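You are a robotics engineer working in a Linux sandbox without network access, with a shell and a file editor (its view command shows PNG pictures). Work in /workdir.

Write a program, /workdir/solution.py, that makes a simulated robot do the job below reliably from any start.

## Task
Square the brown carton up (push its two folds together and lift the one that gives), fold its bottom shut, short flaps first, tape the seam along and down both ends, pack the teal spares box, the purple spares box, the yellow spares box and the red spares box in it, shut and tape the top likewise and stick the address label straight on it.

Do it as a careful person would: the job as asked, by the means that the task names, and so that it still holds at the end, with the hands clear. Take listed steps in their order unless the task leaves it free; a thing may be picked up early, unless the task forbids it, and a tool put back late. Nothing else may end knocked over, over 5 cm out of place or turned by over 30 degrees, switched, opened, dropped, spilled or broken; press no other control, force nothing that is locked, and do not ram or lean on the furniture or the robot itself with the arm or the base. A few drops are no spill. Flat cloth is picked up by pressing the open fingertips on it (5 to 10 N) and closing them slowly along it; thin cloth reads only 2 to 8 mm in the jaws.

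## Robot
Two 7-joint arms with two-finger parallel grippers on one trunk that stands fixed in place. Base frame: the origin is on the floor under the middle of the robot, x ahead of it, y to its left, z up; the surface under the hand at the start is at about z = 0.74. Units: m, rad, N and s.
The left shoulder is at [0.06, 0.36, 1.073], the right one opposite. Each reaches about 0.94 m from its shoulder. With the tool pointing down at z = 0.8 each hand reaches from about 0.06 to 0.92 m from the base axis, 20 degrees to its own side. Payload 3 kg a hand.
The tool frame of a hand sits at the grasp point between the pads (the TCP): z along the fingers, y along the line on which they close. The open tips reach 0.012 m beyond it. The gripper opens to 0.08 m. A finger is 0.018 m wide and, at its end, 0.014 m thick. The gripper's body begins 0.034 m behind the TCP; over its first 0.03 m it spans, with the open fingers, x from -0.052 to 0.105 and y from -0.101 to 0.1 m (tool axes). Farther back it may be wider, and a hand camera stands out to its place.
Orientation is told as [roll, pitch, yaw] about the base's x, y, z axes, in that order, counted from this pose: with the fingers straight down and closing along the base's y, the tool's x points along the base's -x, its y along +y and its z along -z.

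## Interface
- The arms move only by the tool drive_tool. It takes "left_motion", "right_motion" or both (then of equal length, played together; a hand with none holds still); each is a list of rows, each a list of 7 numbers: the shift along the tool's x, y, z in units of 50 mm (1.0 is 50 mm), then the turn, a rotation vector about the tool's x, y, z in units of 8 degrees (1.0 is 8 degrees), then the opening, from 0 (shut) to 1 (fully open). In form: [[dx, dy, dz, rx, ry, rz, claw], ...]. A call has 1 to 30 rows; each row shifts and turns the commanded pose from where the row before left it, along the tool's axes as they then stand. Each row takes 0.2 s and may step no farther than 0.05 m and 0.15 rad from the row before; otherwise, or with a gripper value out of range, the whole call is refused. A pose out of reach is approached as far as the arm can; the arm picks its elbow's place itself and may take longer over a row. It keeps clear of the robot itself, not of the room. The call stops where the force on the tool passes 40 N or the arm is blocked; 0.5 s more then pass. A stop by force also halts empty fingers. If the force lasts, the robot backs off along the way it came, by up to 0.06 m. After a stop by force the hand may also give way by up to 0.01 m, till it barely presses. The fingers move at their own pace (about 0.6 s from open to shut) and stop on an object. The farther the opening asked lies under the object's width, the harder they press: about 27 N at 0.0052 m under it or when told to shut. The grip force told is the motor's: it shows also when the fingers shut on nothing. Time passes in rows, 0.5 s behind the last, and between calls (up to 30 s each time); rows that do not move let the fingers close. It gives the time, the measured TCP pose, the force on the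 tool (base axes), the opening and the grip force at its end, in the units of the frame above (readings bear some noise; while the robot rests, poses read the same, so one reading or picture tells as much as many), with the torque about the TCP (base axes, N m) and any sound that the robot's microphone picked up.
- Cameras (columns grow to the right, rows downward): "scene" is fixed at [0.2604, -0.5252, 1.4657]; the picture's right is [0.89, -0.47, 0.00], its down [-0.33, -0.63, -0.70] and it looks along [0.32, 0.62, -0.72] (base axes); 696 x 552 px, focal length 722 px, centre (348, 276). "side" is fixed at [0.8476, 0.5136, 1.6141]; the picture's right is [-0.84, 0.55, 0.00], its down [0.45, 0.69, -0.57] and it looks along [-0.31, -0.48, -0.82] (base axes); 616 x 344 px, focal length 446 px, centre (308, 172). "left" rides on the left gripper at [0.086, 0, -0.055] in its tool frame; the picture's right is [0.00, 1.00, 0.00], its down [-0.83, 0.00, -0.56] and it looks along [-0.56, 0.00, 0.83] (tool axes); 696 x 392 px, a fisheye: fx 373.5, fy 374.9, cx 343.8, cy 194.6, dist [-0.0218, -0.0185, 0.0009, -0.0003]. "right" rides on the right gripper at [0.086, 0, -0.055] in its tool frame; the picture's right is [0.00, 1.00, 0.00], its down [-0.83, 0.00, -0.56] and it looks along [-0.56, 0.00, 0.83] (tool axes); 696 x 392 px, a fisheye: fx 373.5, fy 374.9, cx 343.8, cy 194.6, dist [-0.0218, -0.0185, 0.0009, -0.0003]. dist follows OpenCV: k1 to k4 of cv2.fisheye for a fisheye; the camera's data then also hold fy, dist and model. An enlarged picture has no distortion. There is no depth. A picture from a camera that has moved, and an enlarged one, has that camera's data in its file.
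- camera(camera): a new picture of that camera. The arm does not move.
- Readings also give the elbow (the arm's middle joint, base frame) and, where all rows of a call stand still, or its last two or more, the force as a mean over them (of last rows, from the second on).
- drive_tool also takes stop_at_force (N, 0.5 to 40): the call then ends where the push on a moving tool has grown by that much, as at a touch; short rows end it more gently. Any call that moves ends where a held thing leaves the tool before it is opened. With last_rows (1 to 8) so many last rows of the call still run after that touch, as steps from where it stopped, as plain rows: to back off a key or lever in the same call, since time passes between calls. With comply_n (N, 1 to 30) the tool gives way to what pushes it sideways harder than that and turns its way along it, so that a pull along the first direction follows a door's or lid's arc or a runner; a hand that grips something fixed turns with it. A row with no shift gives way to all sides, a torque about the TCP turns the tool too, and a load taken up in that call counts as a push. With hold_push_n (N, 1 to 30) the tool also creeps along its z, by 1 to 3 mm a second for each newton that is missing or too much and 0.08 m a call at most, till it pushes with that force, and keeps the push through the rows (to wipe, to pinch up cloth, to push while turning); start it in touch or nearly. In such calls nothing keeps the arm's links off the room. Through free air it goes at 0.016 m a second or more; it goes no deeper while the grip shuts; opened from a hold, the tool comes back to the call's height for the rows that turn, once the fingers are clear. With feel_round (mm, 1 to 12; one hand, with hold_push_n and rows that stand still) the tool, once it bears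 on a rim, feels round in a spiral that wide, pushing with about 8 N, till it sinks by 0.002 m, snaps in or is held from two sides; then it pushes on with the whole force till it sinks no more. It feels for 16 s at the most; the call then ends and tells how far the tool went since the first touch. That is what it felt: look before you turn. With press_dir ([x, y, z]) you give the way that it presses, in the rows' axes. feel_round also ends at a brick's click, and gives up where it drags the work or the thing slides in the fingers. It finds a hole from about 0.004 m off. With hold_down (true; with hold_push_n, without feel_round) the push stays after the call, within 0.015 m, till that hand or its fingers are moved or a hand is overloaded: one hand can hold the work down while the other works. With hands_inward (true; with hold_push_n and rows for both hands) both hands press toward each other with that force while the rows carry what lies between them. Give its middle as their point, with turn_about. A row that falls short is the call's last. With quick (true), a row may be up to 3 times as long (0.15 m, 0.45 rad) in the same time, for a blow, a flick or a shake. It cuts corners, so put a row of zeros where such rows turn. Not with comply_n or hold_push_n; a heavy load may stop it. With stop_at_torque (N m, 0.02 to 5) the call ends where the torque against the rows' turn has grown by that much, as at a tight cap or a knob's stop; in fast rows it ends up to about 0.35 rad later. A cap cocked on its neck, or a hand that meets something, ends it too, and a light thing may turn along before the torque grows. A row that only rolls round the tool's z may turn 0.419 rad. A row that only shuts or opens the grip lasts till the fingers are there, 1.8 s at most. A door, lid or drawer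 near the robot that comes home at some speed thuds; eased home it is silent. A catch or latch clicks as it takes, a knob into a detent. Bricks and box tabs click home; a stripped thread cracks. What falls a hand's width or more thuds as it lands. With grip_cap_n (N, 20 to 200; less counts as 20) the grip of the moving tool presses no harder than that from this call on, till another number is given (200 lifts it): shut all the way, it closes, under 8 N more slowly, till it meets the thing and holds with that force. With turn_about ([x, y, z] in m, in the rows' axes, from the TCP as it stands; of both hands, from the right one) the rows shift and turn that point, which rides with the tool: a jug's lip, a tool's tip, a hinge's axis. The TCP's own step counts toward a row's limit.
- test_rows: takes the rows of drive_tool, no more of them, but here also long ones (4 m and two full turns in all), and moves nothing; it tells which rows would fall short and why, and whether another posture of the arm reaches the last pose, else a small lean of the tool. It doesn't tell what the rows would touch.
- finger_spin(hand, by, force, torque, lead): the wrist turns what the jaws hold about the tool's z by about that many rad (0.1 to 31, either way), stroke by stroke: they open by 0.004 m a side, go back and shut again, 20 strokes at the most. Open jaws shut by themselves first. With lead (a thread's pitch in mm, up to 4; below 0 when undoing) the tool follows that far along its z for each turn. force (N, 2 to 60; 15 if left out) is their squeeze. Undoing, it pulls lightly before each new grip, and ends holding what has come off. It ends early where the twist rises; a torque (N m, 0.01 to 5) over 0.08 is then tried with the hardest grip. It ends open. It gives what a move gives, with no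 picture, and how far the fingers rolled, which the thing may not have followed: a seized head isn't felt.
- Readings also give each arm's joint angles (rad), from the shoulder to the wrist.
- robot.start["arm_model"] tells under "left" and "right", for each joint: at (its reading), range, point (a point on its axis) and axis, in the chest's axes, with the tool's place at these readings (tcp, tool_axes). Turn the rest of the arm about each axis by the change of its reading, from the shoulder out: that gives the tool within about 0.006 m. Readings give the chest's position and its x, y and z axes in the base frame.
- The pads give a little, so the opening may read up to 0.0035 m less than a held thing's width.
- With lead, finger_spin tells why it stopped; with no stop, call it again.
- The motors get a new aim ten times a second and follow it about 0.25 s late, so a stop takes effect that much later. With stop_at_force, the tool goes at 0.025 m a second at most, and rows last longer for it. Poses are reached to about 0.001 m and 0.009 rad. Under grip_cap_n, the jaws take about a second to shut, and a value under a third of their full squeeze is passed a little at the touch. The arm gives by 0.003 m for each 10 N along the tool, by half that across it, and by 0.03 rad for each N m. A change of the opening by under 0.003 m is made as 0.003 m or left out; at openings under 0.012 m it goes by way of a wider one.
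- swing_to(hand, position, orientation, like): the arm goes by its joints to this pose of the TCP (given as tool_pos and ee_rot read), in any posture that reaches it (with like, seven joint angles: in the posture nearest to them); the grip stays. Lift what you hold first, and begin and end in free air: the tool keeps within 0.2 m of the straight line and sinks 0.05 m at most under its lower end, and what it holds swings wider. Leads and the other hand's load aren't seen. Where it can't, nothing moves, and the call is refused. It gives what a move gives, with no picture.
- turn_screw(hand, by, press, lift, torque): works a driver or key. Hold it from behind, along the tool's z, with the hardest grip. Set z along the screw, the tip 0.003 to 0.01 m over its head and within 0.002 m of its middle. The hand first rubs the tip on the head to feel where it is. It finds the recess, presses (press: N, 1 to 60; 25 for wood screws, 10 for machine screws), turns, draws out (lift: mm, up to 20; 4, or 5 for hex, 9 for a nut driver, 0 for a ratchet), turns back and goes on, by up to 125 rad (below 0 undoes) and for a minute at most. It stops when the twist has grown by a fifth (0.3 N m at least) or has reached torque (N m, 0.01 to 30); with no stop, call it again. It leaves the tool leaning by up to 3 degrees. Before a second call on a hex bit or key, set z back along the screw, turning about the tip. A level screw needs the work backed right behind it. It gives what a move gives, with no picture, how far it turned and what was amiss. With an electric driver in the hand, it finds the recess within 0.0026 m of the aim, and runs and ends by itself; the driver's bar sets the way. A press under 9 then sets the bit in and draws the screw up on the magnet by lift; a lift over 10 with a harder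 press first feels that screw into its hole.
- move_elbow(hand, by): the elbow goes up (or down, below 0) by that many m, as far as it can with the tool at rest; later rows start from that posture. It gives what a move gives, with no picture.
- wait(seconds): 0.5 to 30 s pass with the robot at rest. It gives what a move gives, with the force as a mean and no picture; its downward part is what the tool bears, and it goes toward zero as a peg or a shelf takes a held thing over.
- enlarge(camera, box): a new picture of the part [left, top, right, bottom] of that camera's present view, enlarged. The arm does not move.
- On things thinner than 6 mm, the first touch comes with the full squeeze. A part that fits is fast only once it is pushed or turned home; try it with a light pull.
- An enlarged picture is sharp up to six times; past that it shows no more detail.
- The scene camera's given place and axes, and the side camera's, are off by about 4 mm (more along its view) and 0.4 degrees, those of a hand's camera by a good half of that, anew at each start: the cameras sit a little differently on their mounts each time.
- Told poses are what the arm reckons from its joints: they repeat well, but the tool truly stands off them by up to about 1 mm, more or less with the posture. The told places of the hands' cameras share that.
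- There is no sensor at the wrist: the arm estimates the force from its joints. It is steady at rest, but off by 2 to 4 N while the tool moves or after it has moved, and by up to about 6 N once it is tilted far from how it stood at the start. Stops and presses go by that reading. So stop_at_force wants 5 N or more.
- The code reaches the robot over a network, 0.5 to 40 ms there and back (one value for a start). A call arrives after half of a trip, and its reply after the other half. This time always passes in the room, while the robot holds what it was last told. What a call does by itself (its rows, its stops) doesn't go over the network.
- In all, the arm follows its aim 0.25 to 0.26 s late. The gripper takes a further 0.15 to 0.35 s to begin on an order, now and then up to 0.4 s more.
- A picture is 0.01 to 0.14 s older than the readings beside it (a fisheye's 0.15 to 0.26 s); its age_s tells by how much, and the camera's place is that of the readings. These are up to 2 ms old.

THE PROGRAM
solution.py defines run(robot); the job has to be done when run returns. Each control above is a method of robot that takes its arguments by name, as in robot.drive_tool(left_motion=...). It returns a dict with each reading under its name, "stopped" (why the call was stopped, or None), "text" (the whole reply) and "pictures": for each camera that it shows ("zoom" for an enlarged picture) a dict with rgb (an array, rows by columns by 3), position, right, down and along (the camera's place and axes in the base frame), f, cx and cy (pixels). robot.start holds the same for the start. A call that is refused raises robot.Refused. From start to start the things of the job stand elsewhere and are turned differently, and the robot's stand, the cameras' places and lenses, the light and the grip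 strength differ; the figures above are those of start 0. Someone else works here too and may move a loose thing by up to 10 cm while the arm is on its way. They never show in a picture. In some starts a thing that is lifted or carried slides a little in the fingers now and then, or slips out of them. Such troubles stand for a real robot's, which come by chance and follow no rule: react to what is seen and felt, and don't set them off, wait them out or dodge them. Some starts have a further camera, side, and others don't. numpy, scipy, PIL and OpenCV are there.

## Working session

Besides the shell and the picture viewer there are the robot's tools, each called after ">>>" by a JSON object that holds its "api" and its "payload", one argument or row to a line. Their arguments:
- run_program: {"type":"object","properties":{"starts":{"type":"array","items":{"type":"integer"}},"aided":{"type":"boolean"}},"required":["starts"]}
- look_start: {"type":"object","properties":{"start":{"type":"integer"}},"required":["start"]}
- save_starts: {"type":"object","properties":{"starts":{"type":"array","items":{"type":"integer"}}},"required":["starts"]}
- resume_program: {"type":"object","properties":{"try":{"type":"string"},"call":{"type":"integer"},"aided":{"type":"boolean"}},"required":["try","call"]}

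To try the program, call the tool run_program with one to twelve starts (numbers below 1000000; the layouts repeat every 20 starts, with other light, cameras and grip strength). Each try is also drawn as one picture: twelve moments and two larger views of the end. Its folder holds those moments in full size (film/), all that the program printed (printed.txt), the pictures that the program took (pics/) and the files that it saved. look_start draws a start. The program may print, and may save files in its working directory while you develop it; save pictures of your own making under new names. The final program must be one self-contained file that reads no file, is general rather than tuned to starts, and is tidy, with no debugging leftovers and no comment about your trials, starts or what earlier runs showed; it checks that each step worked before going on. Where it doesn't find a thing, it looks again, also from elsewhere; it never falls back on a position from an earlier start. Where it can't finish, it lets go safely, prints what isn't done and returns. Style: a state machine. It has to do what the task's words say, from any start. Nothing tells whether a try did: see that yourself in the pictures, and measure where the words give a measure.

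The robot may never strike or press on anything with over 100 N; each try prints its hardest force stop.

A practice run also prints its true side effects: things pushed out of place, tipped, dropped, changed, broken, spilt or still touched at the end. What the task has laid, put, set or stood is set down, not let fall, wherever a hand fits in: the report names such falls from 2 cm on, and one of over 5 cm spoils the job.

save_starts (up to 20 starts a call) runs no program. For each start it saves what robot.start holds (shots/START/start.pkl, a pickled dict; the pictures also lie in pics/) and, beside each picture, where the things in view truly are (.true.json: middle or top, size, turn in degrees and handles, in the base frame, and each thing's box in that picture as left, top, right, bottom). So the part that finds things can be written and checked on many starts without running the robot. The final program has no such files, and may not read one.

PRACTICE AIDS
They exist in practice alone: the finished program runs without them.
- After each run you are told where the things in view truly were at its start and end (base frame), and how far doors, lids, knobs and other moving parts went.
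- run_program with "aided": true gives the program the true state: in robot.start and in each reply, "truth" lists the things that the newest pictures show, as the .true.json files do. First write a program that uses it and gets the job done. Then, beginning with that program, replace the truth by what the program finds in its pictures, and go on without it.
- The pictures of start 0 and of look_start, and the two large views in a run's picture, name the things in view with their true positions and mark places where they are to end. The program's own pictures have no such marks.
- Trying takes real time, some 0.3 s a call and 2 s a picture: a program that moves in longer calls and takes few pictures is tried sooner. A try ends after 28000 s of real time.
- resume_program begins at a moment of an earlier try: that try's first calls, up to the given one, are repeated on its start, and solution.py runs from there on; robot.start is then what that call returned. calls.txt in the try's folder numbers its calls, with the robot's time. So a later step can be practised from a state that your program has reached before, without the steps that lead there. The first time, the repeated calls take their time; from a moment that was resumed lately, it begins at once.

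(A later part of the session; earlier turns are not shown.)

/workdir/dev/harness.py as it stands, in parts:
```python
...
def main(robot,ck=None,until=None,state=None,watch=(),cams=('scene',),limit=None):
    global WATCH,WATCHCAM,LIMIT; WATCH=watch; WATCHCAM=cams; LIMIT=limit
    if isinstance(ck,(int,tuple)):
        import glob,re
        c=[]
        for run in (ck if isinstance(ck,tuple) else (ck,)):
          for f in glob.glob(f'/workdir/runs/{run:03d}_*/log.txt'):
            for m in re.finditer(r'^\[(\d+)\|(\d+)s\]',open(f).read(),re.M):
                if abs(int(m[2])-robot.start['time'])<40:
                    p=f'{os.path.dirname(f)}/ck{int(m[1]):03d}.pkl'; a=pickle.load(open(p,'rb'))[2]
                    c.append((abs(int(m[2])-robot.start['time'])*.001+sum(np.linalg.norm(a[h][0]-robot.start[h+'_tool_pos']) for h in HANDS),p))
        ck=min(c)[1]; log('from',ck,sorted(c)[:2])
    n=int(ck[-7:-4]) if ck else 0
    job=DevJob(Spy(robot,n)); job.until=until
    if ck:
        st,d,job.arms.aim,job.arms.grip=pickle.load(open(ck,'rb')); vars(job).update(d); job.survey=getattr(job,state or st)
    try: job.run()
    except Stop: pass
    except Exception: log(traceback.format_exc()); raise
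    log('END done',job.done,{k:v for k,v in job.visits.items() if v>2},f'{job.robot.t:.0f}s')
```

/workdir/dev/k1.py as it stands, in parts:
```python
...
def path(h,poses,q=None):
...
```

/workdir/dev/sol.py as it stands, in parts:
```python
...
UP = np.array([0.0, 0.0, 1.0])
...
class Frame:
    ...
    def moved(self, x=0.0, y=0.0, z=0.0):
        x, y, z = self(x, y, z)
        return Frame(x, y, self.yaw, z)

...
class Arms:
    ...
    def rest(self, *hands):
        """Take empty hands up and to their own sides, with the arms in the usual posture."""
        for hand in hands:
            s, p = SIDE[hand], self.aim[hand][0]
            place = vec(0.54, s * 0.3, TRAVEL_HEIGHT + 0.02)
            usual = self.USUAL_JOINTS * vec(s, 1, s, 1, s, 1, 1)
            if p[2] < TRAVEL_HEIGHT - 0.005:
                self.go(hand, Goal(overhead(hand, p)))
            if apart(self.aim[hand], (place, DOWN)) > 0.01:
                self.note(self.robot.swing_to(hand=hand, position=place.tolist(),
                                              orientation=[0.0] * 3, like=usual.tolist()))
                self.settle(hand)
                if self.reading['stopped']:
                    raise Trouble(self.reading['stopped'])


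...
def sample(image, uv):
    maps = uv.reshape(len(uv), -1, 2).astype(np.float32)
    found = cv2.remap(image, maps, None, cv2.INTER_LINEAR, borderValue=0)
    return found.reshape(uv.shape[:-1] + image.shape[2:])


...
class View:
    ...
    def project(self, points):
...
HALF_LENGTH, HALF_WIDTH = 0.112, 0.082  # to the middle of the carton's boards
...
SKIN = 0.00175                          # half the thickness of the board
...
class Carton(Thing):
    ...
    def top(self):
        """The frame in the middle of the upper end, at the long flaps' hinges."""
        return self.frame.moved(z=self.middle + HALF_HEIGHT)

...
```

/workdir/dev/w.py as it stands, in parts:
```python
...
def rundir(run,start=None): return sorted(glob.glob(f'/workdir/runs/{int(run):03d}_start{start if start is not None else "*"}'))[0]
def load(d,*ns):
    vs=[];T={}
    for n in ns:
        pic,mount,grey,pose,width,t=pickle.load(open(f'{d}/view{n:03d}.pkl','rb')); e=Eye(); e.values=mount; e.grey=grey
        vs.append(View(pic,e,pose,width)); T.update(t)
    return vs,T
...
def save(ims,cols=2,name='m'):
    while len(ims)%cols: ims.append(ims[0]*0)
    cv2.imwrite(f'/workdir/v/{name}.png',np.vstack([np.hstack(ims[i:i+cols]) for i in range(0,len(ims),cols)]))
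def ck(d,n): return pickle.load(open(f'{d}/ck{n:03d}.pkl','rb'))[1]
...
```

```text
truly, at the start (base frame, m): brown carton middle [0.564, 0.011, 0.742], turned -89.0 degrees; teal spares box middle [0.421, 0.177, 0.76], turned 23.0 degrees; brown carton inside top [0.519, 0.01, 0.823], turned -89.0 degrees; purple spares box middle [0.588, 0.235, 0.761], turned -69.0 degrees; yellow spares box middle [0.425, 0.283, 0.756], turned -21.0 degrees; red spares box middle [0.471, 0.38, 0.752], turned 71.0 degrees; address label middle [0.708, 0.23, 0.815], turned -71.0 degrees; brown carton front bottom flap middle [0.473, 0.01, 0.742], turned to 0.0 degrees (shut 90.0, open 0.0); brown carton back bottom flap middle [0.474, -0.15, 0.751], turned to 0.0 degrees (shut 90.0, open 0.0); brown carton left bottom flap middle [0.476, 0.04, 0.748], turned to 0.0 degrees (shut 90.0, open 0.0); brown carton back wall middle [0.566, -0.149, 0.751], turned to 178.0 degrees (shut 90.0, open 0.0); brown carton left wall middle [0.564, 0.041, 0.748], turned to 2.0 degrees (shut 90.0, open 0.0); brown carton right bottom flap middle [0.478, -0.18, 0.745], turned to -0.0 degrees (shut 90.0, open 0.0); brown carton right wall middle [0.566, -0.179, 0.745], turned to 2.0 degrees (shut 90.0, open 0.0); brown carton left top flap middle [0.651, 0.042, 0.748], turned to 0.0 degrees (shut 90.0, open 0.0); brown carton front top flap middle [0.655, 0.012, 0.742], turned to 0.0 degrees (shut 90.0, open 0.0)
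truly, at the end (base frame, m): brown carton middle [0.492, -0.019, 0.792], turned 29.0 degrees; teal spares box middle [0.552, -0.121, 0.764], turned 30.0 degrees; brown carton inside top [0.532, -0.09, 0.748], turned 29.0 degrees; purple spares box middle [0.514, -0.054, 0.764], turned 29.0 degrees; address label middle [0.52, -0.049, 0.845], turned -61.0 degrees; brown carton back top flap middle [0.556, -0.124, 0.843], turned to 90.1 degrees (shut 90.0, open 0.0); brown carton left top flap middle [0.471, -0.123, 0.836], turned to 94.6 degrees (shut 90.0, open 0.0); brown carton back wall middle [0.575, -0.159, 0.792], turned to 91.7 degrees (shut 90.0, open 0.0); brown carton front top flap middle [0.512, -0.054, 0.843], turned to 90.4 degrees (shut 90.0, open 0.0); brown carton left wall middle [0.436, -0.144, 0.792], turned to 88.3 degrees (shut 90.0, open 0.0); brown carton right top flap middle [0.596, -0.055, 0.838], turned to 92.1 degrees (shut 90.0, open 0.0); red tape gun middle [0.625, -0.421, 0.769], turned 12.0 degrees; label feeder middle [0.733, 0.239, 0.777], turned -71.0 degrees; brown carton back bottom flap middle [0.556, -0.124, 0.742], turned to 90.0 degrees (shut 90.0, open 0.0); brown carton left bottom flap middle [0.471, -0.123, 0.745], turned to 89.7 degrees (shut 90.0, open 0.0); brown carton right wall middle [0.631, -0.034, 0.792], turned to 88.3 degrees (shut 90.0, open 0.0)
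truly, parts that move: brown carton front bottom flap turns from 90 (shut) to 0 (open) degrees: 0 at the start, -27.3 to 90.4 on the way, 90 at the end; brown carton back bottom flap turns from 90 (shut) to 0 (open) degrees: 0 at the start, -27.6 to 90.4 on the way, 90 at the end; brown carton left bottom flap turns from 90 (shut) to 0 (open) degrees: 0 at the start, 0 to 148.9 on the way, 89.7 at the end; brown carton back wall turns from 90 (shut) to 0 (open) degrees: 178 at the start, 45 to 178 on the way, 91.7 at the end; brown carton left wall turns from 90 (shut) to 0 (open) degrees: 2 at the start, 2 to 135 on the way, 88.3 at the end; brown carton right bottom flap turns from 90 (shut) to 0 (open) degrees: -0 at the start, -0 to 153.3 on the way, 89.8 at the end; brown carton right wall turns from 90 (shut) to 0 (open) degrees: 2 at the start, 2 to 135 on the way, 88.3 at the end; brown carton left top flap turns from 90 (shut) to 0 (open) degrees: 0 at the start, 0 to 155.3 on the way, 94.6 at the end

start 32: the program ran to its end; ended at 1079 s after 499 calls; force stops 0; side effects: none; picture: runs/091_start32/film.png
truly, at the start (base frame, m): brown carton middle [0.523, -0.035, 0.742], turned -90.0 degrees; teal spares box middle [0.401, 0.171, 0.76], turned 20.0 degrees; brown carton inside top [0.478, -0.035, 0.823], turned -90.0 degrees; purple spares box middle [0.551, 0.214, 0.761], turned 110.0 degrees; yellow spares box middle [0.401, 0.345, 0.756], turned -150.0 degrees; red spares box middle [0.631, 0.319, 0.752], turned 86.0 degrees; address label middle [0.68, 0.215, 0.815], turned -90.0 degrees; brown carton back top flap middle [0.614, -0.195, 0.751], turned to 0.0 degrees (shut 90.0, open 0.0); brown carton front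 top flap middle [0.614, -0.035, 0.742], turned to 0.0 degrees (shut 90.0, open 0.0); brown carton left top flap middle [0.61, -0.005, 0.748], turned to 0.0 degrees (shut 90.0, open 0.0); brown carton back wall middle [0.523, -0.195, 0.751], turned to 178.0 degrees (shut 90.0, open 0.0); brown carton right top flap middle [0.611, -0.225, 0.745], turned to -0.0 degrees (shut 90.0, open 0.0); brown carton left wall middle [0.523, -0.005, 0.748], turned to 2.0 degrees (shut 90.0, open 0.0); brown carton right wall middle [0.523, -0.225, 0.745], turned to 2.0 degrees (shut 90.0, open 0.0); brown carton back bottom flap middle [0.432, -0.195, 0.751], turned to 0.0 degrees (shut 90.0, open 0.0); brown carton front bottom flap middle [0.432, -0.035, 0.742], turned to 0.0 degrees (shut 90.0, open 0.0)
truly, at the end (base frame, m): brown carton middle [0.49, -0.021, 0.792], turned 29.0 degrees; brown carton inside top [0.529, -0.092, 0.748], turned 29.0 degrees; purple spares box middle [0.515, -0.057, 0.764], turned -151.0 degrees; red spares box middle [0.513, -0.055, 0.798], turned -150.0 degrees; address label middle [0.519, -0.053, 0.845], turned -61.0 degrees; brown carton back top flap middle [0.554, -0.126, 0.843], turned to 90.2 degrees (shut 90.0, open 0.0); brown carton left top flap middle [0.469, -0.124, 0.839], turned to 90.4 degrees (shut 90.0, open 0.0); brown carton back wall middle [0.574, -0.161, 0.792], turned to 92.2 degrees (shut 90.0, open 0.0); brown carton front top flap middle [0.51, -0.056, 0.843], turned to 90.3 degrees (shut 90.0, open 0.0); red tape gun middle [0.557, -0.44, 0.769], turned 11.0 degrees; brown carton left wall middle [0.434, -0.145, 0.792], turned to 87.8 degrees (shut 90.0, open 0.0); brown carton right top flap middle [0.595, -0.058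, 0.836], turned to 95.1 degrees (shut 90.0, open 0.0); label feeder middle [0.706, 0.215, 0.777], turned -90.0 degrees; brown carton back bottom flap middle [0.554, -0.126, 0.742], turned to 90.0 degrees (shut 90.0, open 0.0); brown carton left bottom flap middle [0.469, -0.124, 0.746], turned to 90.5 degrees (shut 90.0, open 0.0); brown carton right wall middle [0.63, -0.037, 0.792], turned to 87.8 degrees (shut 90.0, open 0.0)
truly, parts that move: brown carton back top flap turns from 90 (shut) to 0 (open) degrees: 0 at the start, -38.2 to 90.4 on the way, 90.2 at the end; brown carton front top flap turns from 90 (shut) to 0 (open) degrees: 0 at the start, -35.4 to 90.3 on the way, 90.3 at the end; brown carton left top flap turns from 90 (shut) to 0 (open) degrees: 0 at the start, 0 to 148.6 on the way, 90.4 at the end; brown carton back wall turns from 90 (shut) to 0 (open) degrees: 178 at the start, 45 to 178 on the way, 92.2 at the end; brown carton right top flap turns from 90 (shut) to 0 (open) degrees: -0 at the start, -0 to 156.2 on the way, 95.1 at the end; brown carton left wall turns from 90 (shut) to 0 (open) degrees: 2 at the start, 2 to 135 on the way, 87.8 at the end; brown carton right wall turns from 90 (shut) to 0 (open) degrees: 2 at the start, 2 to 135 on the way, 87.8 at the end; brown carton back bottom flap turns from 90 (shut) to 0 (open) degrees: 0 at the start, -28.6 to 90.4 on the way, 90 at the end

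start 34: the program ran to its end; ended at 700 s after 320 calls; force stops 2, the hardest at 45 N; side effects: none; picture: runs/091_start34/film.png
truly, at the start (base frame, m): brown carton middle [0.584, -0.072, 0.742], turned -94.0 degrees; teal spares box middle [0.648, 0.22, 0.76], turned 70.0 degrees; brown carton inside top [0.539, -0.069, 0.823], turned -94.0 degrees; purple spares box middle [0.491, 0.34, 0.761], turned 167.0 degrees; yellow spares box middle [0.599, 0.09, 0.756], turned -180.0 degrees; red spares box middle [0.523, 0.227, 0.752], turned -98.0 degrees; address label middle [0.779, 0.226, 0.815], turned -120.0 degrees; brown carton back bottom flap middle [0.481, -0.225, 0.751], turned to 0.0 degrees (shut 90.0, open 0.0); brown carton back wall middle [0.572, -0.232, 0.751], turned to 178.0 degrees (shut 90.0, open 0.0); brown carton front bottom flap middle [0.493, -0.065, 0.742], turned to 0.0 degrees (shut 90.0, open 0.0); brown carton left bottom flap middle [0.499, -0.036, 0.748], turned to 0.0 degrees (shut 90.0, open 0.0); brown carton left wall middle [0.586, -0.042, 0.748], turned to 2.0 degrees (shut 90.0, open 0.0); brown carton back top flap middle [0.663, -0.239, 0.751], turned to 0.0 degrees (shut 90.0, open 0.0); brown carton front top flap middle [0.675, -0.079, 0.742], turned to 0.0 degrees (shut 90.0, open 0.0); brown carton left top flap middle [0.673, -0.049, 0.748], turned to 0.0 degrees (shut 90.0, open 0.0); red tape gun middle [0.602, -0.436, 0.769], turned 30.0 degrees
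truly, at the end (base frame, m): brown carton middle [0.498, -0.019, 0.871], turned -153.0 degrees; teal spares box middle [0.648, 0.22, 0.76], turned 70.0 degrees; brown carton inside top [0.535, -0.092, 0.916], turned -153.0 degrees; purple spares box middle [0.491, 0.34, 0.761], turned 167.0 degrees; yellow spares box middle [0.596, 0.319, 0.756], turned -90.0 degrees; red spares box middle [0.523, 0.227, 0.752], turned -98.0 degrees; address label middle [0.779, 0.226, 0.815], turned -120.0 degrees; brown carton back bottom flap middle [0.552, -0.139, 0.947], turned to 52.0 degrees (shut 90.0, open 0.0); brown carton right bottom flap middle [0.47, -0.127, 0.919], turned to 88.8 degrees (shut 90.0, open 0.0); brown carton back wall middle [0.567, -0.167, 0.871], turned to 92.3 degrees (shut 90.0, open 0.0); brown carton right wall middle [0.433, -0.144, 0.871], turned to 87.7 degrees (shut 90.0, open 0.0); brown carton front bottom flap middle [0.513, -0.047, 0.947], turned to 51.9 degrees (shut 90.0, open 0.0); brown carton left bottom flap middle [0.596, -0.059, 0.914], turned to 96.4 degrees (shut 90.0, open 0.0); brown carton back top flap middle [0.567, -0.167, 0.78], turned to 0.8 degrees (shut 90.0, open 0.0); brown carton left wall middle [0.632, -0.042, 0.871], turned to 87.7 degrees (shut 90.0, open 0.0); brown carton right top flap middle [0.433, -0.144, 0.784], turned to 0.0 degrees (shut 90.0, open 0.0)
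truly, parts that move: brown carton back bottom flap turns from 90 (shut) to 0 (open) degrees: 0 at the start, -28.2 to 88.2 on the way, 52 at the end; brown carton back wall turns from 90 (shut) to 0 (open) degrees: 178 at the start, 45 to 178 on the way, 92.3 at the end; brown carton front bottom flap turns from 90 (shut) to 0 (open) degrees: 0 at the start, -28.1 to 88 on the way, 51.9 at the end; brown carton left bottom flap turns from 90 (shut) to 0 (open) degrees: 0 at the start, 0 to 158.2 on the way, 96.4 at the end; brown carton left wall turns from 90 (shut) to 0 (open) degrees: 2 at the start, 2 to 135 on the way, 87.7 at the end; brown carton back top flap turns from 90 (shut) to 0 (open) degrees: 0 at the start, 0 to 0.9 on the way, 0.8 at the end; brown carton front top flap turns from 90 (shut) to 0 (open) degrees: 0 at the start, 0 to 1.3 on the way, 0.7 at the end; brown carton left top flap turns from 90 (shut) to 0 (open) degrees: 0 at the start, 0 to 0 on the way, 0 at the end
tape: stopped in row 12 (right hand): the arm was blocked; the commanded pose is now the measured one
tape: stopped in row 11 (right hand): the arm was blocked; the commanded pose is now the measured one
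tape: stopped in row 12 (right hand): the arm was blocked; the commanded pose is now the measured one
tape: stopped in row 12 (right hand): the force on the tool passed its limit at 40 N (the readings are from after the stop); the commanded pose is now the measured one
tape: stopped in row 12 (right hand): the arm was blocked; the commanded pose is now the measured one
tape: stopped in row 12 (right hand): the force on the tool passed its limit at 45 N (the readings are from after the stop); the commanded pose is now the measured one
Not done: tape its bottom, pack the boxes, fold its top shut, tape its top, stick the label on

start 38: the program ran to its end; ended at 1233 s after 578 calls; force stops 0; side effects: none; picture: runs/091_start38/film.png
truly, at the start (base frame, m): brown carton middle [0.637, -0.088, 0.742], turned -89.0 degrees; teal spares box middle [0.471, 0.065, 0.76], turned 126.0 degrees; brown carton inside top [0.592, -0.089, 0.823], turned -89.0 degrees; purple spares box middle [0.481, 0.22, 0.761], turned -166.0 degrees; yellow spares box middle [0.599, 0.223, 0.756], turned -24.0 degrees; red spares box middle [0.633, 0.122, 0.752], turned -127.0 degrees; address label middle [0.739, 0.206, 0.815], turned -74.0 degrees; brown carton back bottom flap middle [0.549, -0.25, 0.751], turned to 0.0 degrees (shut 90.0, open 0.0); label feeder middle [0.764, 0.213, 0.777], turned -74.0 degrees; brown carton right bottom flap middle [0.554, -0.28, 0.745], turned to -0.0 degrees (shut 90.0, open 0.0); brown carton left bottom flap middle [0.548, -0.06, 0.748], turned to 0.0 degrees (shut 90.0, open 0.0); brown carton front bottom flap middle [0.545, -0.09, 0.742], turned to 0.0 degrees (shut 90.0, open 0.0); brown carton back wall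 middle [0.64, -0.248, 0.751], turned to 178.0 degrees (shut 90.0, open 0.0); brown carton right wall middle [0.641, -0.278, 0.745], turned to 2.0 degrees (shut 90.0, open 0.0); brown carton left wall middle [0.636, -0.058, 0.748], turned to 2.0 degrees (shut 90.0, open 0.0); brown carton back top flap middle [0.732, -0.245, 0.751], turned to 0.0 degrees (shut 90.0, open 0.0)
truly, at the end (base frame, m): brown carton middle [0.488, -0.019, 0.792], turned 29.0 degrees; teal spares box middle [0.548, -0.12, 0.763], turned -151.0 degrees; brown carton inside top [0.527, -0.091, 0.748], turned 29.0 degrees; purple spares box middle [0.513, -0.057, 0.764], turned 29.0 degrees; yellow spares box middle [0.548, -0.12, 0.799], turned -60.0 degrees; red spares box middle [0.51, -0.053, 0.798], turned 29.0 degrees; address label middle [0.521, -0.05, 0.845], turned -61.0 degrees; brown carton back top flap middle [0.553, -0.124, 0.843], turned to 90.1 degrees (shut 90.0, open 0.0); brown carton left top flap middle [0.467, -0.122, 0.837], turned to 92.9 degrees (shut 90.0, open 0.0); brown carton back wall middle [0.572, -0.159, 0.792], turned to 92.3 degrees (shut 90.0, open 0.0); brown carton front top flap middle [0.507, -0.055, 0.843], turned to 90.3 degrees (shut 90.0, open 0.0); brown carton left wall middle [0.432, -0.143, 0.792], turned to 87.7 degrees (shut 90.0, open 0.0); brown carton right top flap middle [0.593, -0.056, 0.837], turned to 92.8 degrees (shut 90.0, open 0.0); red tape gun middle [0.676, -0.418, 0.769], turned -7.0 degrees; brown carton back bottom flap middle [0.553, -0.124, 0.742], turned to 90.0 degrees (shut 90.0, open 0.0); brown carton left bottom flap middle [0.467, -0.122, 0.749], turned to 94.5 degrees (shut 90.0, open 0.0)
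truly, parts that move: brown carton back bottom flap turns from 90 (shut) to 0 (open) degrees: 0 at the start, -28 to 90.4 on the way, 90 at the end; brown carton right bottom flap turns from 90 (shut) to 0 (open) degrees: -0 at the start, -0 to 146.4 on the way, 89.7 at the end; brown carton left bottom flap turns from 90 (shut) to 0 (open) degrees: 0 at the start, 0 to 161.3 on the way, 94.5 at the end; brown carton front bottom flap turns from 90 (shut) to 0 (open) degrees: 0 at the start, -26.4 to 90.5 on the way, 90 at the end; brown carton back wall turns from 90 (shut) to 0 (open) degrees: 178 at the start, 45 to 178 on the way, 92.3 at the end; brown carton right wall turns from 90 (shut) to 0 (open) degrees: 2 at the start, 2 to 135 on the way, 87.7 at the end; brown carton left wall turns from 90 (shut) to 0 (open) degrees: 2 at the start, 2 to 135 on the way, 87.7 at the end; brown carton back top flap turns from 90 (shut) to 0 (open) degrees: 0 at the start, -37 to 90.4 on the way, 90.1 at the end
```

```bash
cd /workdir; dev/B 12 22
```

```text
== runs/091_start20 411
[352|741s] pack
    377 set_in:1795 drive_tool  stopped in row 21 (left hand): the force on the tool changed by as much as was asked; the commanded  
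[381|791s] pack
    407 set_in:1795 drive_tool  stopped in row 22 (left hand): the force on the tool changed by as much as was asked; the commanded  
[447|954s] tape
    490 roll:1684 drive_tool ['rip, snap, rip']  
[550|1166s] finish
      LABEL Label[0.519 -0.054] [28.8] s1.00
END done 7 {('clear', 0, 4): 4} 1210s
== runs/091_start24 389
[38|59s] clear
    55 put_down:1361 drive_tool  stopped in row 7 (left hand): the force on the tool changed by as much as was asked; the commanded p 
[81|120s] square
      TWIST right -94 -153 ['run:1199', 'f:102', 'square:1557']
[348|724s] pack
    373 set_in:1795 drive_tool  stopped in row 21 (left hand): the force on the tool changed by as much as was asked; the commanded  
[377|773s] pack
    403 set_in:1795 drive_tool  stopped in row 22 (left hand): the force on the tool changed by as much as was asked; the commanded  
[542|1142s] finish
      LABEL Label[0.519 -0.052] [28.8] s1.00
END done 7 {('clear', 0, 4): 4} 1149s
== runs/091_start25 247
[185|435s] check_tape
!! check_tape: the tape is not as it should be
[264|580s] lay_down
    271 turn_over:1582 drive_tool   ['left hand out of reach, approached as far as the arm can: row 8 (row 8: joint 5 at its end (1 is at the shoulder); short by 0.008 m 
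!! lay_down: a pose was out of reach
[277|607s] lay_down
    284 turn_over:1582 drive_tool   ['left hand out of reach, approached as far as the arm can: row 8 (row 8: joint 5 at its end (1 is at the shoulder); short by 0.008 m 
!! lay_down: a pose was out of reach
[290|633s] lay_down
    297 turn_over:1582 drive_tool   ['left hand out of reach, approached as far as the arm can: row 8 (row 8: joint 5 at its end (1 is at the shoulder); short by 0.008 m 
!! lay_down: a pose was out of reach
[303|660s] lay_down
    310 turn_over:1582 drive_tool   ['left hand out of reach, approached as far as the arm can: row 8 (row 8: joint 5 at its end (1 is at the shoulder); short by 0.009 m 
!! lay_down: a pose was out of reach
[316|686s] lay_down
    323 turn_over:1582 drive_tool   ['left hand out of reach, approached as far as the arm can: row 8 (row 8: joint 5 at its end (1 is at the shoulder); short by 0.006 m 
!! lay_down: a pose was out of reach
!! Not done: pack the boxes, fold its top shut, tape its top, stick the label on
END done 3 {('lay_down', 1, 4): 6} 713s
== runs/091_start26 350
[290|643s] pack
    315 set_in:1795 drive_tool  stopped in row 20 (left hand): the force on the tool changed by as much as was asked; the commanded  
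[319|693s] pack
    344 set_in:1795 drive_tool  stopped in row 22 (left hand): the force on the tool changed by as much as was asked; the commanded  
[384|854s] tape
    427 roll:1684 drive_tool ['rip, snap, rip']  
[485|1066s] finish
      LABEL Label[0.517 -0.053] [29.1] s1.00
END done 7 {} 1072s
== runs/091_start27 368
[313|675s] pack
    338 set_in:1795 drive_tool  stopped in row 21 (left hand): the force on the tool changed by as much as was asked; the commanded  
[342|724s] pack
    368 set_in:1795 drive_tool  stopped in row 22 (left hand): the force on the tool changed by as much as was asked; the commanded  
[408|886s] tape
    451 roll:1684 drive_tool ['rip, snap, rip']  
[510|1096s] finish
      LABEL Label[0.522 -0.051] [28.6] s1.00
END done 7 {} 1102s
== runs/091_start28 192
[42|71s] clear
    51 drag:1515 drive_tool  stopped in row 5 (left hand): the force on the tool passed its limit at 40 N (the readings are from  
!! clear: stopped in row 5 (left hand): the force on the tool passed its limit at 40 N (the readings are from after the stop); the commanded pose is now the measured one
[56|90s] clear
    65 drag:1515 drive_tool  stopped in row 4 (left hand): the force on the tool passed its limit at 40 N (the readings are from  
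!! clear: stopped in row 4 (left hand): the force on the tool passed its limit at 40 N (the readings are from after the stop); the commanded pose is now the measured one
[70|110s] clear
    79 drag:1515 drive_tool  stopped in row 3 (left hand): the force on the tool passed its limit at 40 N (the readings are from  
!! clear: stopped in row 3 (left hand): the force on the tool passed its limit at 40 N (the readings are from after the stop); the commanded pose is now the measured one
[84|129s] clear
    93 drag:1515 drive_tool  stopped in row 5 (left hand): the force on the tool passed its limit at 40 N (the readings are from  
!! clear: stopped in row 5 (left hand): the force on the tool passed its limit at 40 N (the readings are from after the stop); the commanded pose is now the measured one
[111|168s] clear
    120 drag:1515 drive_tool  stopped in row 3 (left hand): the force on the tool passed its limit at 40 N (the readings are from  
!! clear: stopped in row 3 (left hand): the force on the tool passed its limit at 40 N (the readings are from after the stop); the commanded pose is now the measured one
[138|208s] clear
    147 drag:1515 drive_tool  stopped in row 12 (left hand): the force on the tool passed its limit at 40 N (the readings are from 
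!! clear: stopped in row 12 (left hand): the force on the tool passed its limit at 40 N (the readings are from after the stop); the commanded pose is now the measured one
    148 let_go:1218 drive_tool  stopped in row 3 (left hand): the force on the tool passed its limit at 40 N (the readings are from  
!! letting go: stopped in row 3 (left hand): the force on the tool passed its limit at 40 N (the readings are from after the stop); the commanded pose is now the measured
[177|268s] clear
    186 drag:1515 drive_tool  stopped in row 3 (left hand): the force on the tool passed its limit at 40 N (the readings are from  
== runs/091_start29 191
[190|441s] lay_down
    197 turn_over:1582 drive_tool   ['left hand out of reach, approached as far as the arm can: row 8 (row 8: joint 5 at its end (1 is at the shoulder); short by 0.018 m 
!! lay_down: a pose was out of reach
[203|468s] lay_down
    210 turn_over:1582 drive_tool   ['left hand out of reach, approached as far as the arm can: row 8 (row 8: joint 5 at its end (1 is at the shoulder); short by 0.017 m 
!! lay_down: a pose was out of reach
[216|494s] lay_down
    223 turn_over:1582 drive_tool   ['left hand out of reach, approached as far as the arm can: row 8 (row 8: joint 5 at its end (1 is at the shoulder); short by 0.017 m 
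!! lay_down: a pose was out of reach
[229|520s] lay_down
    236 turn_over:1582 drive_tool   ['left hand out of reach, approached as far as the arm can: row 8 (row 8: joint 5 at its end (1 is at the shoulder); short by 0.018 m 
!! lay_down: a pose was out of reach
[242|546s] lay_down
    249 turn_over:1582 drive_tool   ['left hand out of reach, approached as far as the arm can: row 8 (row 8: joint 5 at its end (1 is at the shoulder); short by 0.017 m 
!! lay_down: a pose was out of reach
!! Not done: pack the boxes, fold its top shut, tape its top, stick the label on
END done 3 {('lay_down', 1, 4): 6} 572s
== runs/091_start30 436
[326|676s] pack
    343 reach_down:1317 drive_tool  stopped in row 7 (left hand): the force on the tool changed by as much as was asked; the commanded p 
!! pack: the fingers met something on the way down
[406|819s] pack
    431 set_in:1795 drive_tool  stopped in row 20 (left hand): the force on the tool changed by as much as was asked; the commanded  
[435|866s] pack
    461 set_in:1795 drive_tool  stopped in row 22 (left hand): the force on the tool changed by as much as was asked; the commanded  
[501|1027s] tape
    546 roll:1684 drive_tool ['rip, snap, rip']  
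[607|1240s] finish
      LABEL Label[0.523 -0.053] [30.3] s1.00
END done 7 {('clear', 0, 4): 8, ('pack', 1, 4): 3} 1246s
== runs/091_start31 348
[290|636s] pack
    315 set_in:1795 drive_tool  stopped in row 21 (left hand): the force on the tool changed by as much as was asked; the commanded  
[319|684s] pack
    345 set_in:1795 drive_tool  stopped in row 21 (left hand): the force on the tool changed by as much as was asked; the commanded  
[483|1050s] finish
      LABEL Label[0.52 -0.049] [29.3] s1.00
END done 7 {} 1057s
== runs/091_start32 356
[302|654s] pack
    327 set_in:1795 drive_tool  stopped in row 21 (left hand): the force on the tool changed by as much as was asked; the commanded  
[331|705s] pack
    357 set_in:1795 drive_tool  stopped in row 22 (left hand): the force on the tool changed by as much as was asked; the commanded  
[495|1073s] finish
      LABEL Label[0.519 -0.053] [29.0] s1.00
END done 7 {} 1079s
== runs/091_start34 237
[152|360s] tape
    169 tape:1663 drive_tool  stopped in row 12 (right hand): the arm was blocked; the commanded pose is now the measured one 
!! tape: stopped in row 12 (right hand): the arm was blocked; the commanded pose is now the measured one
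[180|417s] tape
    197 tape:1663 drive_tool  stopped in row 11 (right hand): the arm was blocked; the commanded pose is now the measured one 
!! tape: stopped in row 11 (right hand): the arm was blocked; the commanded pose is now the measured one
[208|473s] tape
    225 tape:1663 drive_tool  stopped in row 12 (right hand): the arm was blocked; the commanded pose is now the measured one 
!! tape: stopped in row 12 (right hand): the arm was blocked; the commanded pose is now the measured one
[236|529s] tape
    253 tape:1663 drive_tool  stopped in row 12 (right hand): the force on the tool passed its limit at 40 N (the readings are fro 
!! tape: stopped in row 12 (right hand): the force on the tool passed its limit at 40 N (the readings are from after the stop); the commanded pose is now the measured one
[264|586s] tape
    281 tape:1663 drive_tool  stopped in row 12 (right hand): the arm was blocked; the commanded pose is now the measured one 
!! tape: stopped in row 12 (right hand): the arm was blocked; the commanded pose is now the measured one
[292|643s] tape
    309 tape:1663 drive_tool  stopped in row 12 (right hand): the force on the tool passed its limit at 45 N (the readings are fro 
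!! tape: stopped in row 12 (right hand): the force on the tool passed its limit at 45 N (the readings are from after the stop); the commanded pose is now the measured one
!! Not done: tape its bottom, pack the boxes, fold its top shut, tape its top, stick the label on
END done 2 {('clear', 0, 4): 3, ('tape', 0, 4): 7} 700s
== runs/091_start38 413
[331|709s] pack
     354 SLID purple [-4.0 -0.2 2.9 5.2 0.1] s1.00 true[-0.0 -0.0 3.0] tilt5
[361|767s] pack
    386 set_in:1795 drive_tool  stopped in row 21 (left hand): the force on the tool changed by as much as was asked; the commanded  
[390|816s] pack
    416 set_in:1795 drive_tool  stopped in row 22 (left hand): the force on the tool changed by as much as was asked; the commanded  
[555|1189s] finish
      LABEL Label[0.521 -0.051] [29.3] s1.00
END done 7 {('clear', 0, 4): 4} 1233s
```

```bash
cd /workdir; dev/T 91 26 405 440 | cut -c1-120; echo; dev/T 91 31 420 432 | cut -c1-120;  grep -n "def tape_near_end" dev/sol.py
```

```text
406 tape:1671 L[.51 -.101 .897] F[-2.4 1.6 -.9] T[-.22 -.35 -.11] w.0562 g.7  
407 tape:1672 L[.511 -.102 .858] F[-1.9 2.7 11.7] T[-.14 .0 .02] w.0554 g.1  
408 tape_far_end:1691 R[.686 -.006 .987] F[-4.0 -1.8 -6.9] T[.26 .39 -.49] w.0218 g34.1  
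410 roll:1684 R[.672 -.016 .969] F[-4.5 -1.6 -7.4] T[.15 .37 -.39] w.0218 g33.9  
411 roll:1684 R[.663 -.021 .969] F[-2.0 .2 -6.6] T[.4 -.02 -.4] w.0218 g34.1  
412 roll:1684 R[.662 -.022 .969] F[-1.0 .4 -6.8] T[.6 -.11 -.37] w.0218 g34.0 ['rip'] 
413 roll:1684 R[.658 -.024 .97] F[.5 1.5 -6.3] T[.7 -.41 -.32] w.0221 g34.6  
414 roll:1684 R[.657 -.024 1.019] F[-3.1 -.5 -4.3] T[.67 .12 -.59] w.0221 g33.7 ['rip, rip'] 
415 roll:1684 R[.645 -.032 1.03] F[-4.5 .0 -5.6] T[.11 .3 -.36] w.0218 g33.8  
416 roll:1684 R[.644 -.032 1.027] F[-4.3 -.4 6.3] T[.17 .33 -.42] w.0218 g33.8  
417 roll:1684 R[.617 -.046 1.028] F[-2.7 -1.3 6.1] T[.31 .2 -.43] w.0218 g33.9 ['rip'] 
418 tape:1674 L[.505 -.028 .89] F[.5 .8 -5.0] T[-.24 -.21 .06] w.0801 g.1  
419 tape:1675 L[.504 -.029 .859] F[.6 2.6 12.1] T[-.25 .14 .09] w.0801 g.0  
421 roll:1684 R[.461 -.13 1.027] F[-2.9 -.8 8.7] T[.52 .45 -.46] w.0218 g34.7 ['rip, rip, rip, rip'] 
422 roll:1684 R[.435 -.145 1.028] F[-3.6 -.6 1.5] T[.21 .3 -.28] w.0218 g33.9  
423 roll:1684 R[.314 -.211 .94] F[-3.3 -2.7 -3.0] T[.18 .25 -.47] w.0218 g34.1 ['rip, rip'] 
425 roll:1684 R[.296 -.22 .924] F[-8.1 -2.8 -5.6] T[-.23 .62 -.36] w.0218 g34.5 ['rip'] 
426 roll:1684 R[.3 -.218 .92] F[-12.4 -7.7 -5.0] T[-.32 .92 -.51] w.0221 g34.7  
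427 roll:1684 R[.299 -.218 .882] F[-11.1 -5.3 -4.4] T[-.19 .85 -.33] w.0221 g33.6 ['rip, snap, rip'] 
428 roll:1684 R[.298 -.219 .882] F[-6.1 -3.1 -4.8] T[-.06 .52 -.51] w.0221 g33.9  
429 tape_near_end:1725 R[.358 -.186 .957] F[-3.2 -1.3 -6.3] T[.03 .33 -.45] w.0221 g33.8  
430 tape_near_end:1725 R[.362 -.184 .957] F[-3.6 -3.2 -6.0] T[-.01 .42 -.48] w.0221 g34.4  
431 tape_near_end:1725 R[.364 -.183 .957] F[-3.1 -3.8 -7.2] T[.09 .51 -.35] w.0221 g34.4 ['snap'] 
432 tape_near_end:1730 R[.338 -.197 .957] F[-3.3 -1.7 -5.4] T[.11 .46 -.48] w.0221 g33.9  
433 tape:1677 L[.504 -.028 .96] F[1.6 2.0 -3.7] T[-.12 .01 -.22] w.0801 g.0  
434 put_down:1356 R[.573 -.492 1.0] F[-2.5 -1.8 -6.5] T[.14 .3 -.04] w.0218 g33.6  
436 put_down:1360 R[.656 -.485 .806] F[1.2 -2.9 -5.6] T[.2 .44 -.22] w.0218 g33.9  
437 put_down:1361 R[.675 -.483 .773] F[1.0 -1.9 -5.0] T[.11 .3 -.13] w.0218 g33.4  
438 put_down:1362 R[.675 -.483 .773] F[1.0 -1.8 -2.6] T[.23 .14 -.11] w.0559 g.1  
439 put_down:1366 R[.671 -.483 .853] F[.3 -1.5 -.3] T[.19 .16 -.13] w.0559 g.0  
440 rest:247 L[.505 -.028 1.069] F[-.9 1.3 -1.9] T[-.03 -.22 -.08] w.0801 g.0  

421 roll:1684 R[.454 -.134 1.027] F[1.4 -.1 11.4] T[-.39 .39 .19] w.0219 g43.0 ['rip, rip, rip, rip'] 
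422 roll:1684 R[.428 -.148 1.028] F[1.3 .8 -.9] T[-.13 .29 .11] w.0219 g43.7  
423 roll:1684 R[.309 -.215 .94] F[.8 1.0 -1.7] T[-.13 .15 .12] w.0219 g43.0 ['rip'] 
425 roll:1684 R[.291 -.224 .925] F[-1.0 -.5 -2.0] T[-.43 .35 .19] w.0219 g42.6  
426 roll:1684 R[.294 -.222 .921] F[-7.6 -5.4 -.7] T[-.9 .81 .03] w.0219 g43.3 ['rip'] 
427 roll:1684 R[.295 -.222 .883] F[-5.1 -6.0 -4.0] T[-.52 1.01 .15] w.0219 g42.8 ['rip'] 
428 roll:1684 R[.294 -.223 .884] F[-.4 -1.7 -2.3] T[-.45 .59 .14] w.0219 g43.3  
429 tape_near_end:1725 R[.353 -.19 .958] F[.8 -1.4 -4.5] T[-.34 .31 .05] w.0219 g42.8 ['snap, rip, snap, rip, snap, rip'
430 tape_near_end:1730 R[.328 -.204 .957] F[-.7 .6 -3.1] T[-.25 .34 -.06] w.0219 g42.4  
431 tape:1677 L[.5 -.03 .96] F[-1.2 2.2 -.8] T[-.34 .05 -.07] w.0798 g.0  
432 put_down:1356 R[.577 -.449 .998] F[-.4 -1.9 -5.4] T[-.01 .45 -.27] w.0219 g42.8 ['snap'] 
1708:    def tape_near_end(self, top):
```

```bash
cd /workdir; grep -h snap runs/091_*/trace.txt /dev/null -H | sed -E 's/runs.091_start//; s/.trace.txt//; s/ [0-9]+s [a-z_]+:[0-9]+>/ /; s/R\[.*\] \[/[/' | cut -c1-150; dev/T 91 31 429 429 | cut -c1-300; grep -n "^42[6-9]\|^43[0-2]" runs/091_start31/calls.txt | cut -c1-200;  grep -rn -i "snap" runs/091_start31/printed.txt | head
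```

```text
20:213 tape_near_end:1725 ['snap'] 
20:490 roll:1684 ['rip, snap, rip'] 
20:496 tape_near_end:1725 ['snap'] 
24:209 tape_near_end:1725 ['snap'] 
24:488 tape_near_end:1725 ['snap, rip'] 
24:491 put_down:1356 ['snap'] 
25:173 tape_near_end:1725 ['snap'] 
25:242 tape_near_end:1725 ['snap'] 
26:151 tape_near_end:1725 ['snap'] 
26:427 roll:1684 ['rip, snap, rip'] 
26:431 tape_near_end:1725 ['snap'] 
27:174 tape_near_end:1725 ['snap'] 
27:451 roll:1684 ['rip, snap, rip'] 
27:456 tape_near_end:1725 ['snap'] 
29:168 tape_near_end:1725 ['snap'] 
30:246 tape_near_end:1725 ['snap'] 
30:546 roll:1684 ['rip, snap, rip'] 
30:553 tape_near_end:1725 ['snap'] 
31:151 tape_near_end:1725 ['snap'] 
31:429 tape_near_end:1725 ['snap, rip, snap, rip, snap, rip'] 
31:432 put_down:1356 ['snap'] 
32:163 tape_near_end:1725 ['snap'] 
32:441 tape_near_end:1725 ['snap, rip'] 
32:444 put_down:1356 ['snap'] 
38:222 tape_near_end:1725 ['snap'] 
38:501 tape_near_end:1725 ['snap, rip'] 
38:504 put_down:1356 ['snap'] 
429 tape_near_end:1725 R[.353 -.19 .958] F[.8 -1.4 -4.5] T[-.34 .31 .05] w.0219 g42.8 ['snap, rip, snap, rip, snap, rip'] 
426:426 927.7 s drive_tool
427:427 929.6 s drive_tool
428:428 930.7 s drive_tool
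429:429 936.8 s drive_tool
430:430 938.0 s drive_tool
431:431 939.1 s drive_tool
432:432 943.6 s drive_tool
```

```bash
cd /workdir/dev; cat > ends.py <<'E'
"""rectified views of both ends and the top after check_tape: ends.py run start..."""
from w import *
import re,os
def rect(v,o,a,b,w,h,k=2500):
    g=np.stack(np.meshgrid(np.arange(-w,w,1/k),np.arange(-h,h,1/k)),-1)
    return sample(v.picture['rgb'],v.project(o+g[...,:1]*a+g[...,1:]*b))[...,::-1]
def best(vs,o,n):
    def sc(v):
        s=v.picture['position']-o; uv=v.project(o[None])
        return s@n/np.linalg.norm(s)**3*(sample(v.open,uv[None])[0,0]>.5)
    return max(vs,key=sc)
rows=[]
for st in sys.argv[2:]:
    d=rundir(sys.argv[1],st); L=re.findall(r'^\[(\d+)\|\d+s\] (\w+)',open(d+'/log.txt').read(),re.M)+[('999','end')]
    row=[]
    for (n,s),(m,_) in zip(L,L[1:]):
        if s!='check_tape' or m=='999': continue
        ns=[i for i in range(int(n),int(m)+1) if os.path.exists(f'{d}/view{i:03d}.pkl')]
        vs,T=load(d,*ns); top=ck(d,int(m))['carton'].top.moved(z=SKIN); X,Y=top.R[:,0],top.R[:,1]; w=HALF_LENGTH+SKIN
        ims=[rect(best(vs,top(-w,0,-.04),-X),top(-w,0,-.045),-Y,-UP,.04,.06,1600),rect(best(vs,top(),UP),top(),X,-Y,.12,.06,1600)[:,:][:192],rect(best(vs,top(w,0,-.04),X),top(w,0,-.045),Y,-UP,.04,.06,1600)]
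        im=np.hstack([i[:192] for i in ims]); im=cv2.convertScaleAbs(im,alpha=1.5); cv2.putText(im,f'{st}:{n}',(2,12),0,.45,(255,255,255)); row.append(im)
    rows+=row
save(rows,2)
E
python3 ends.py 91 26 31 24 25 20
```

```text
(no output)
```

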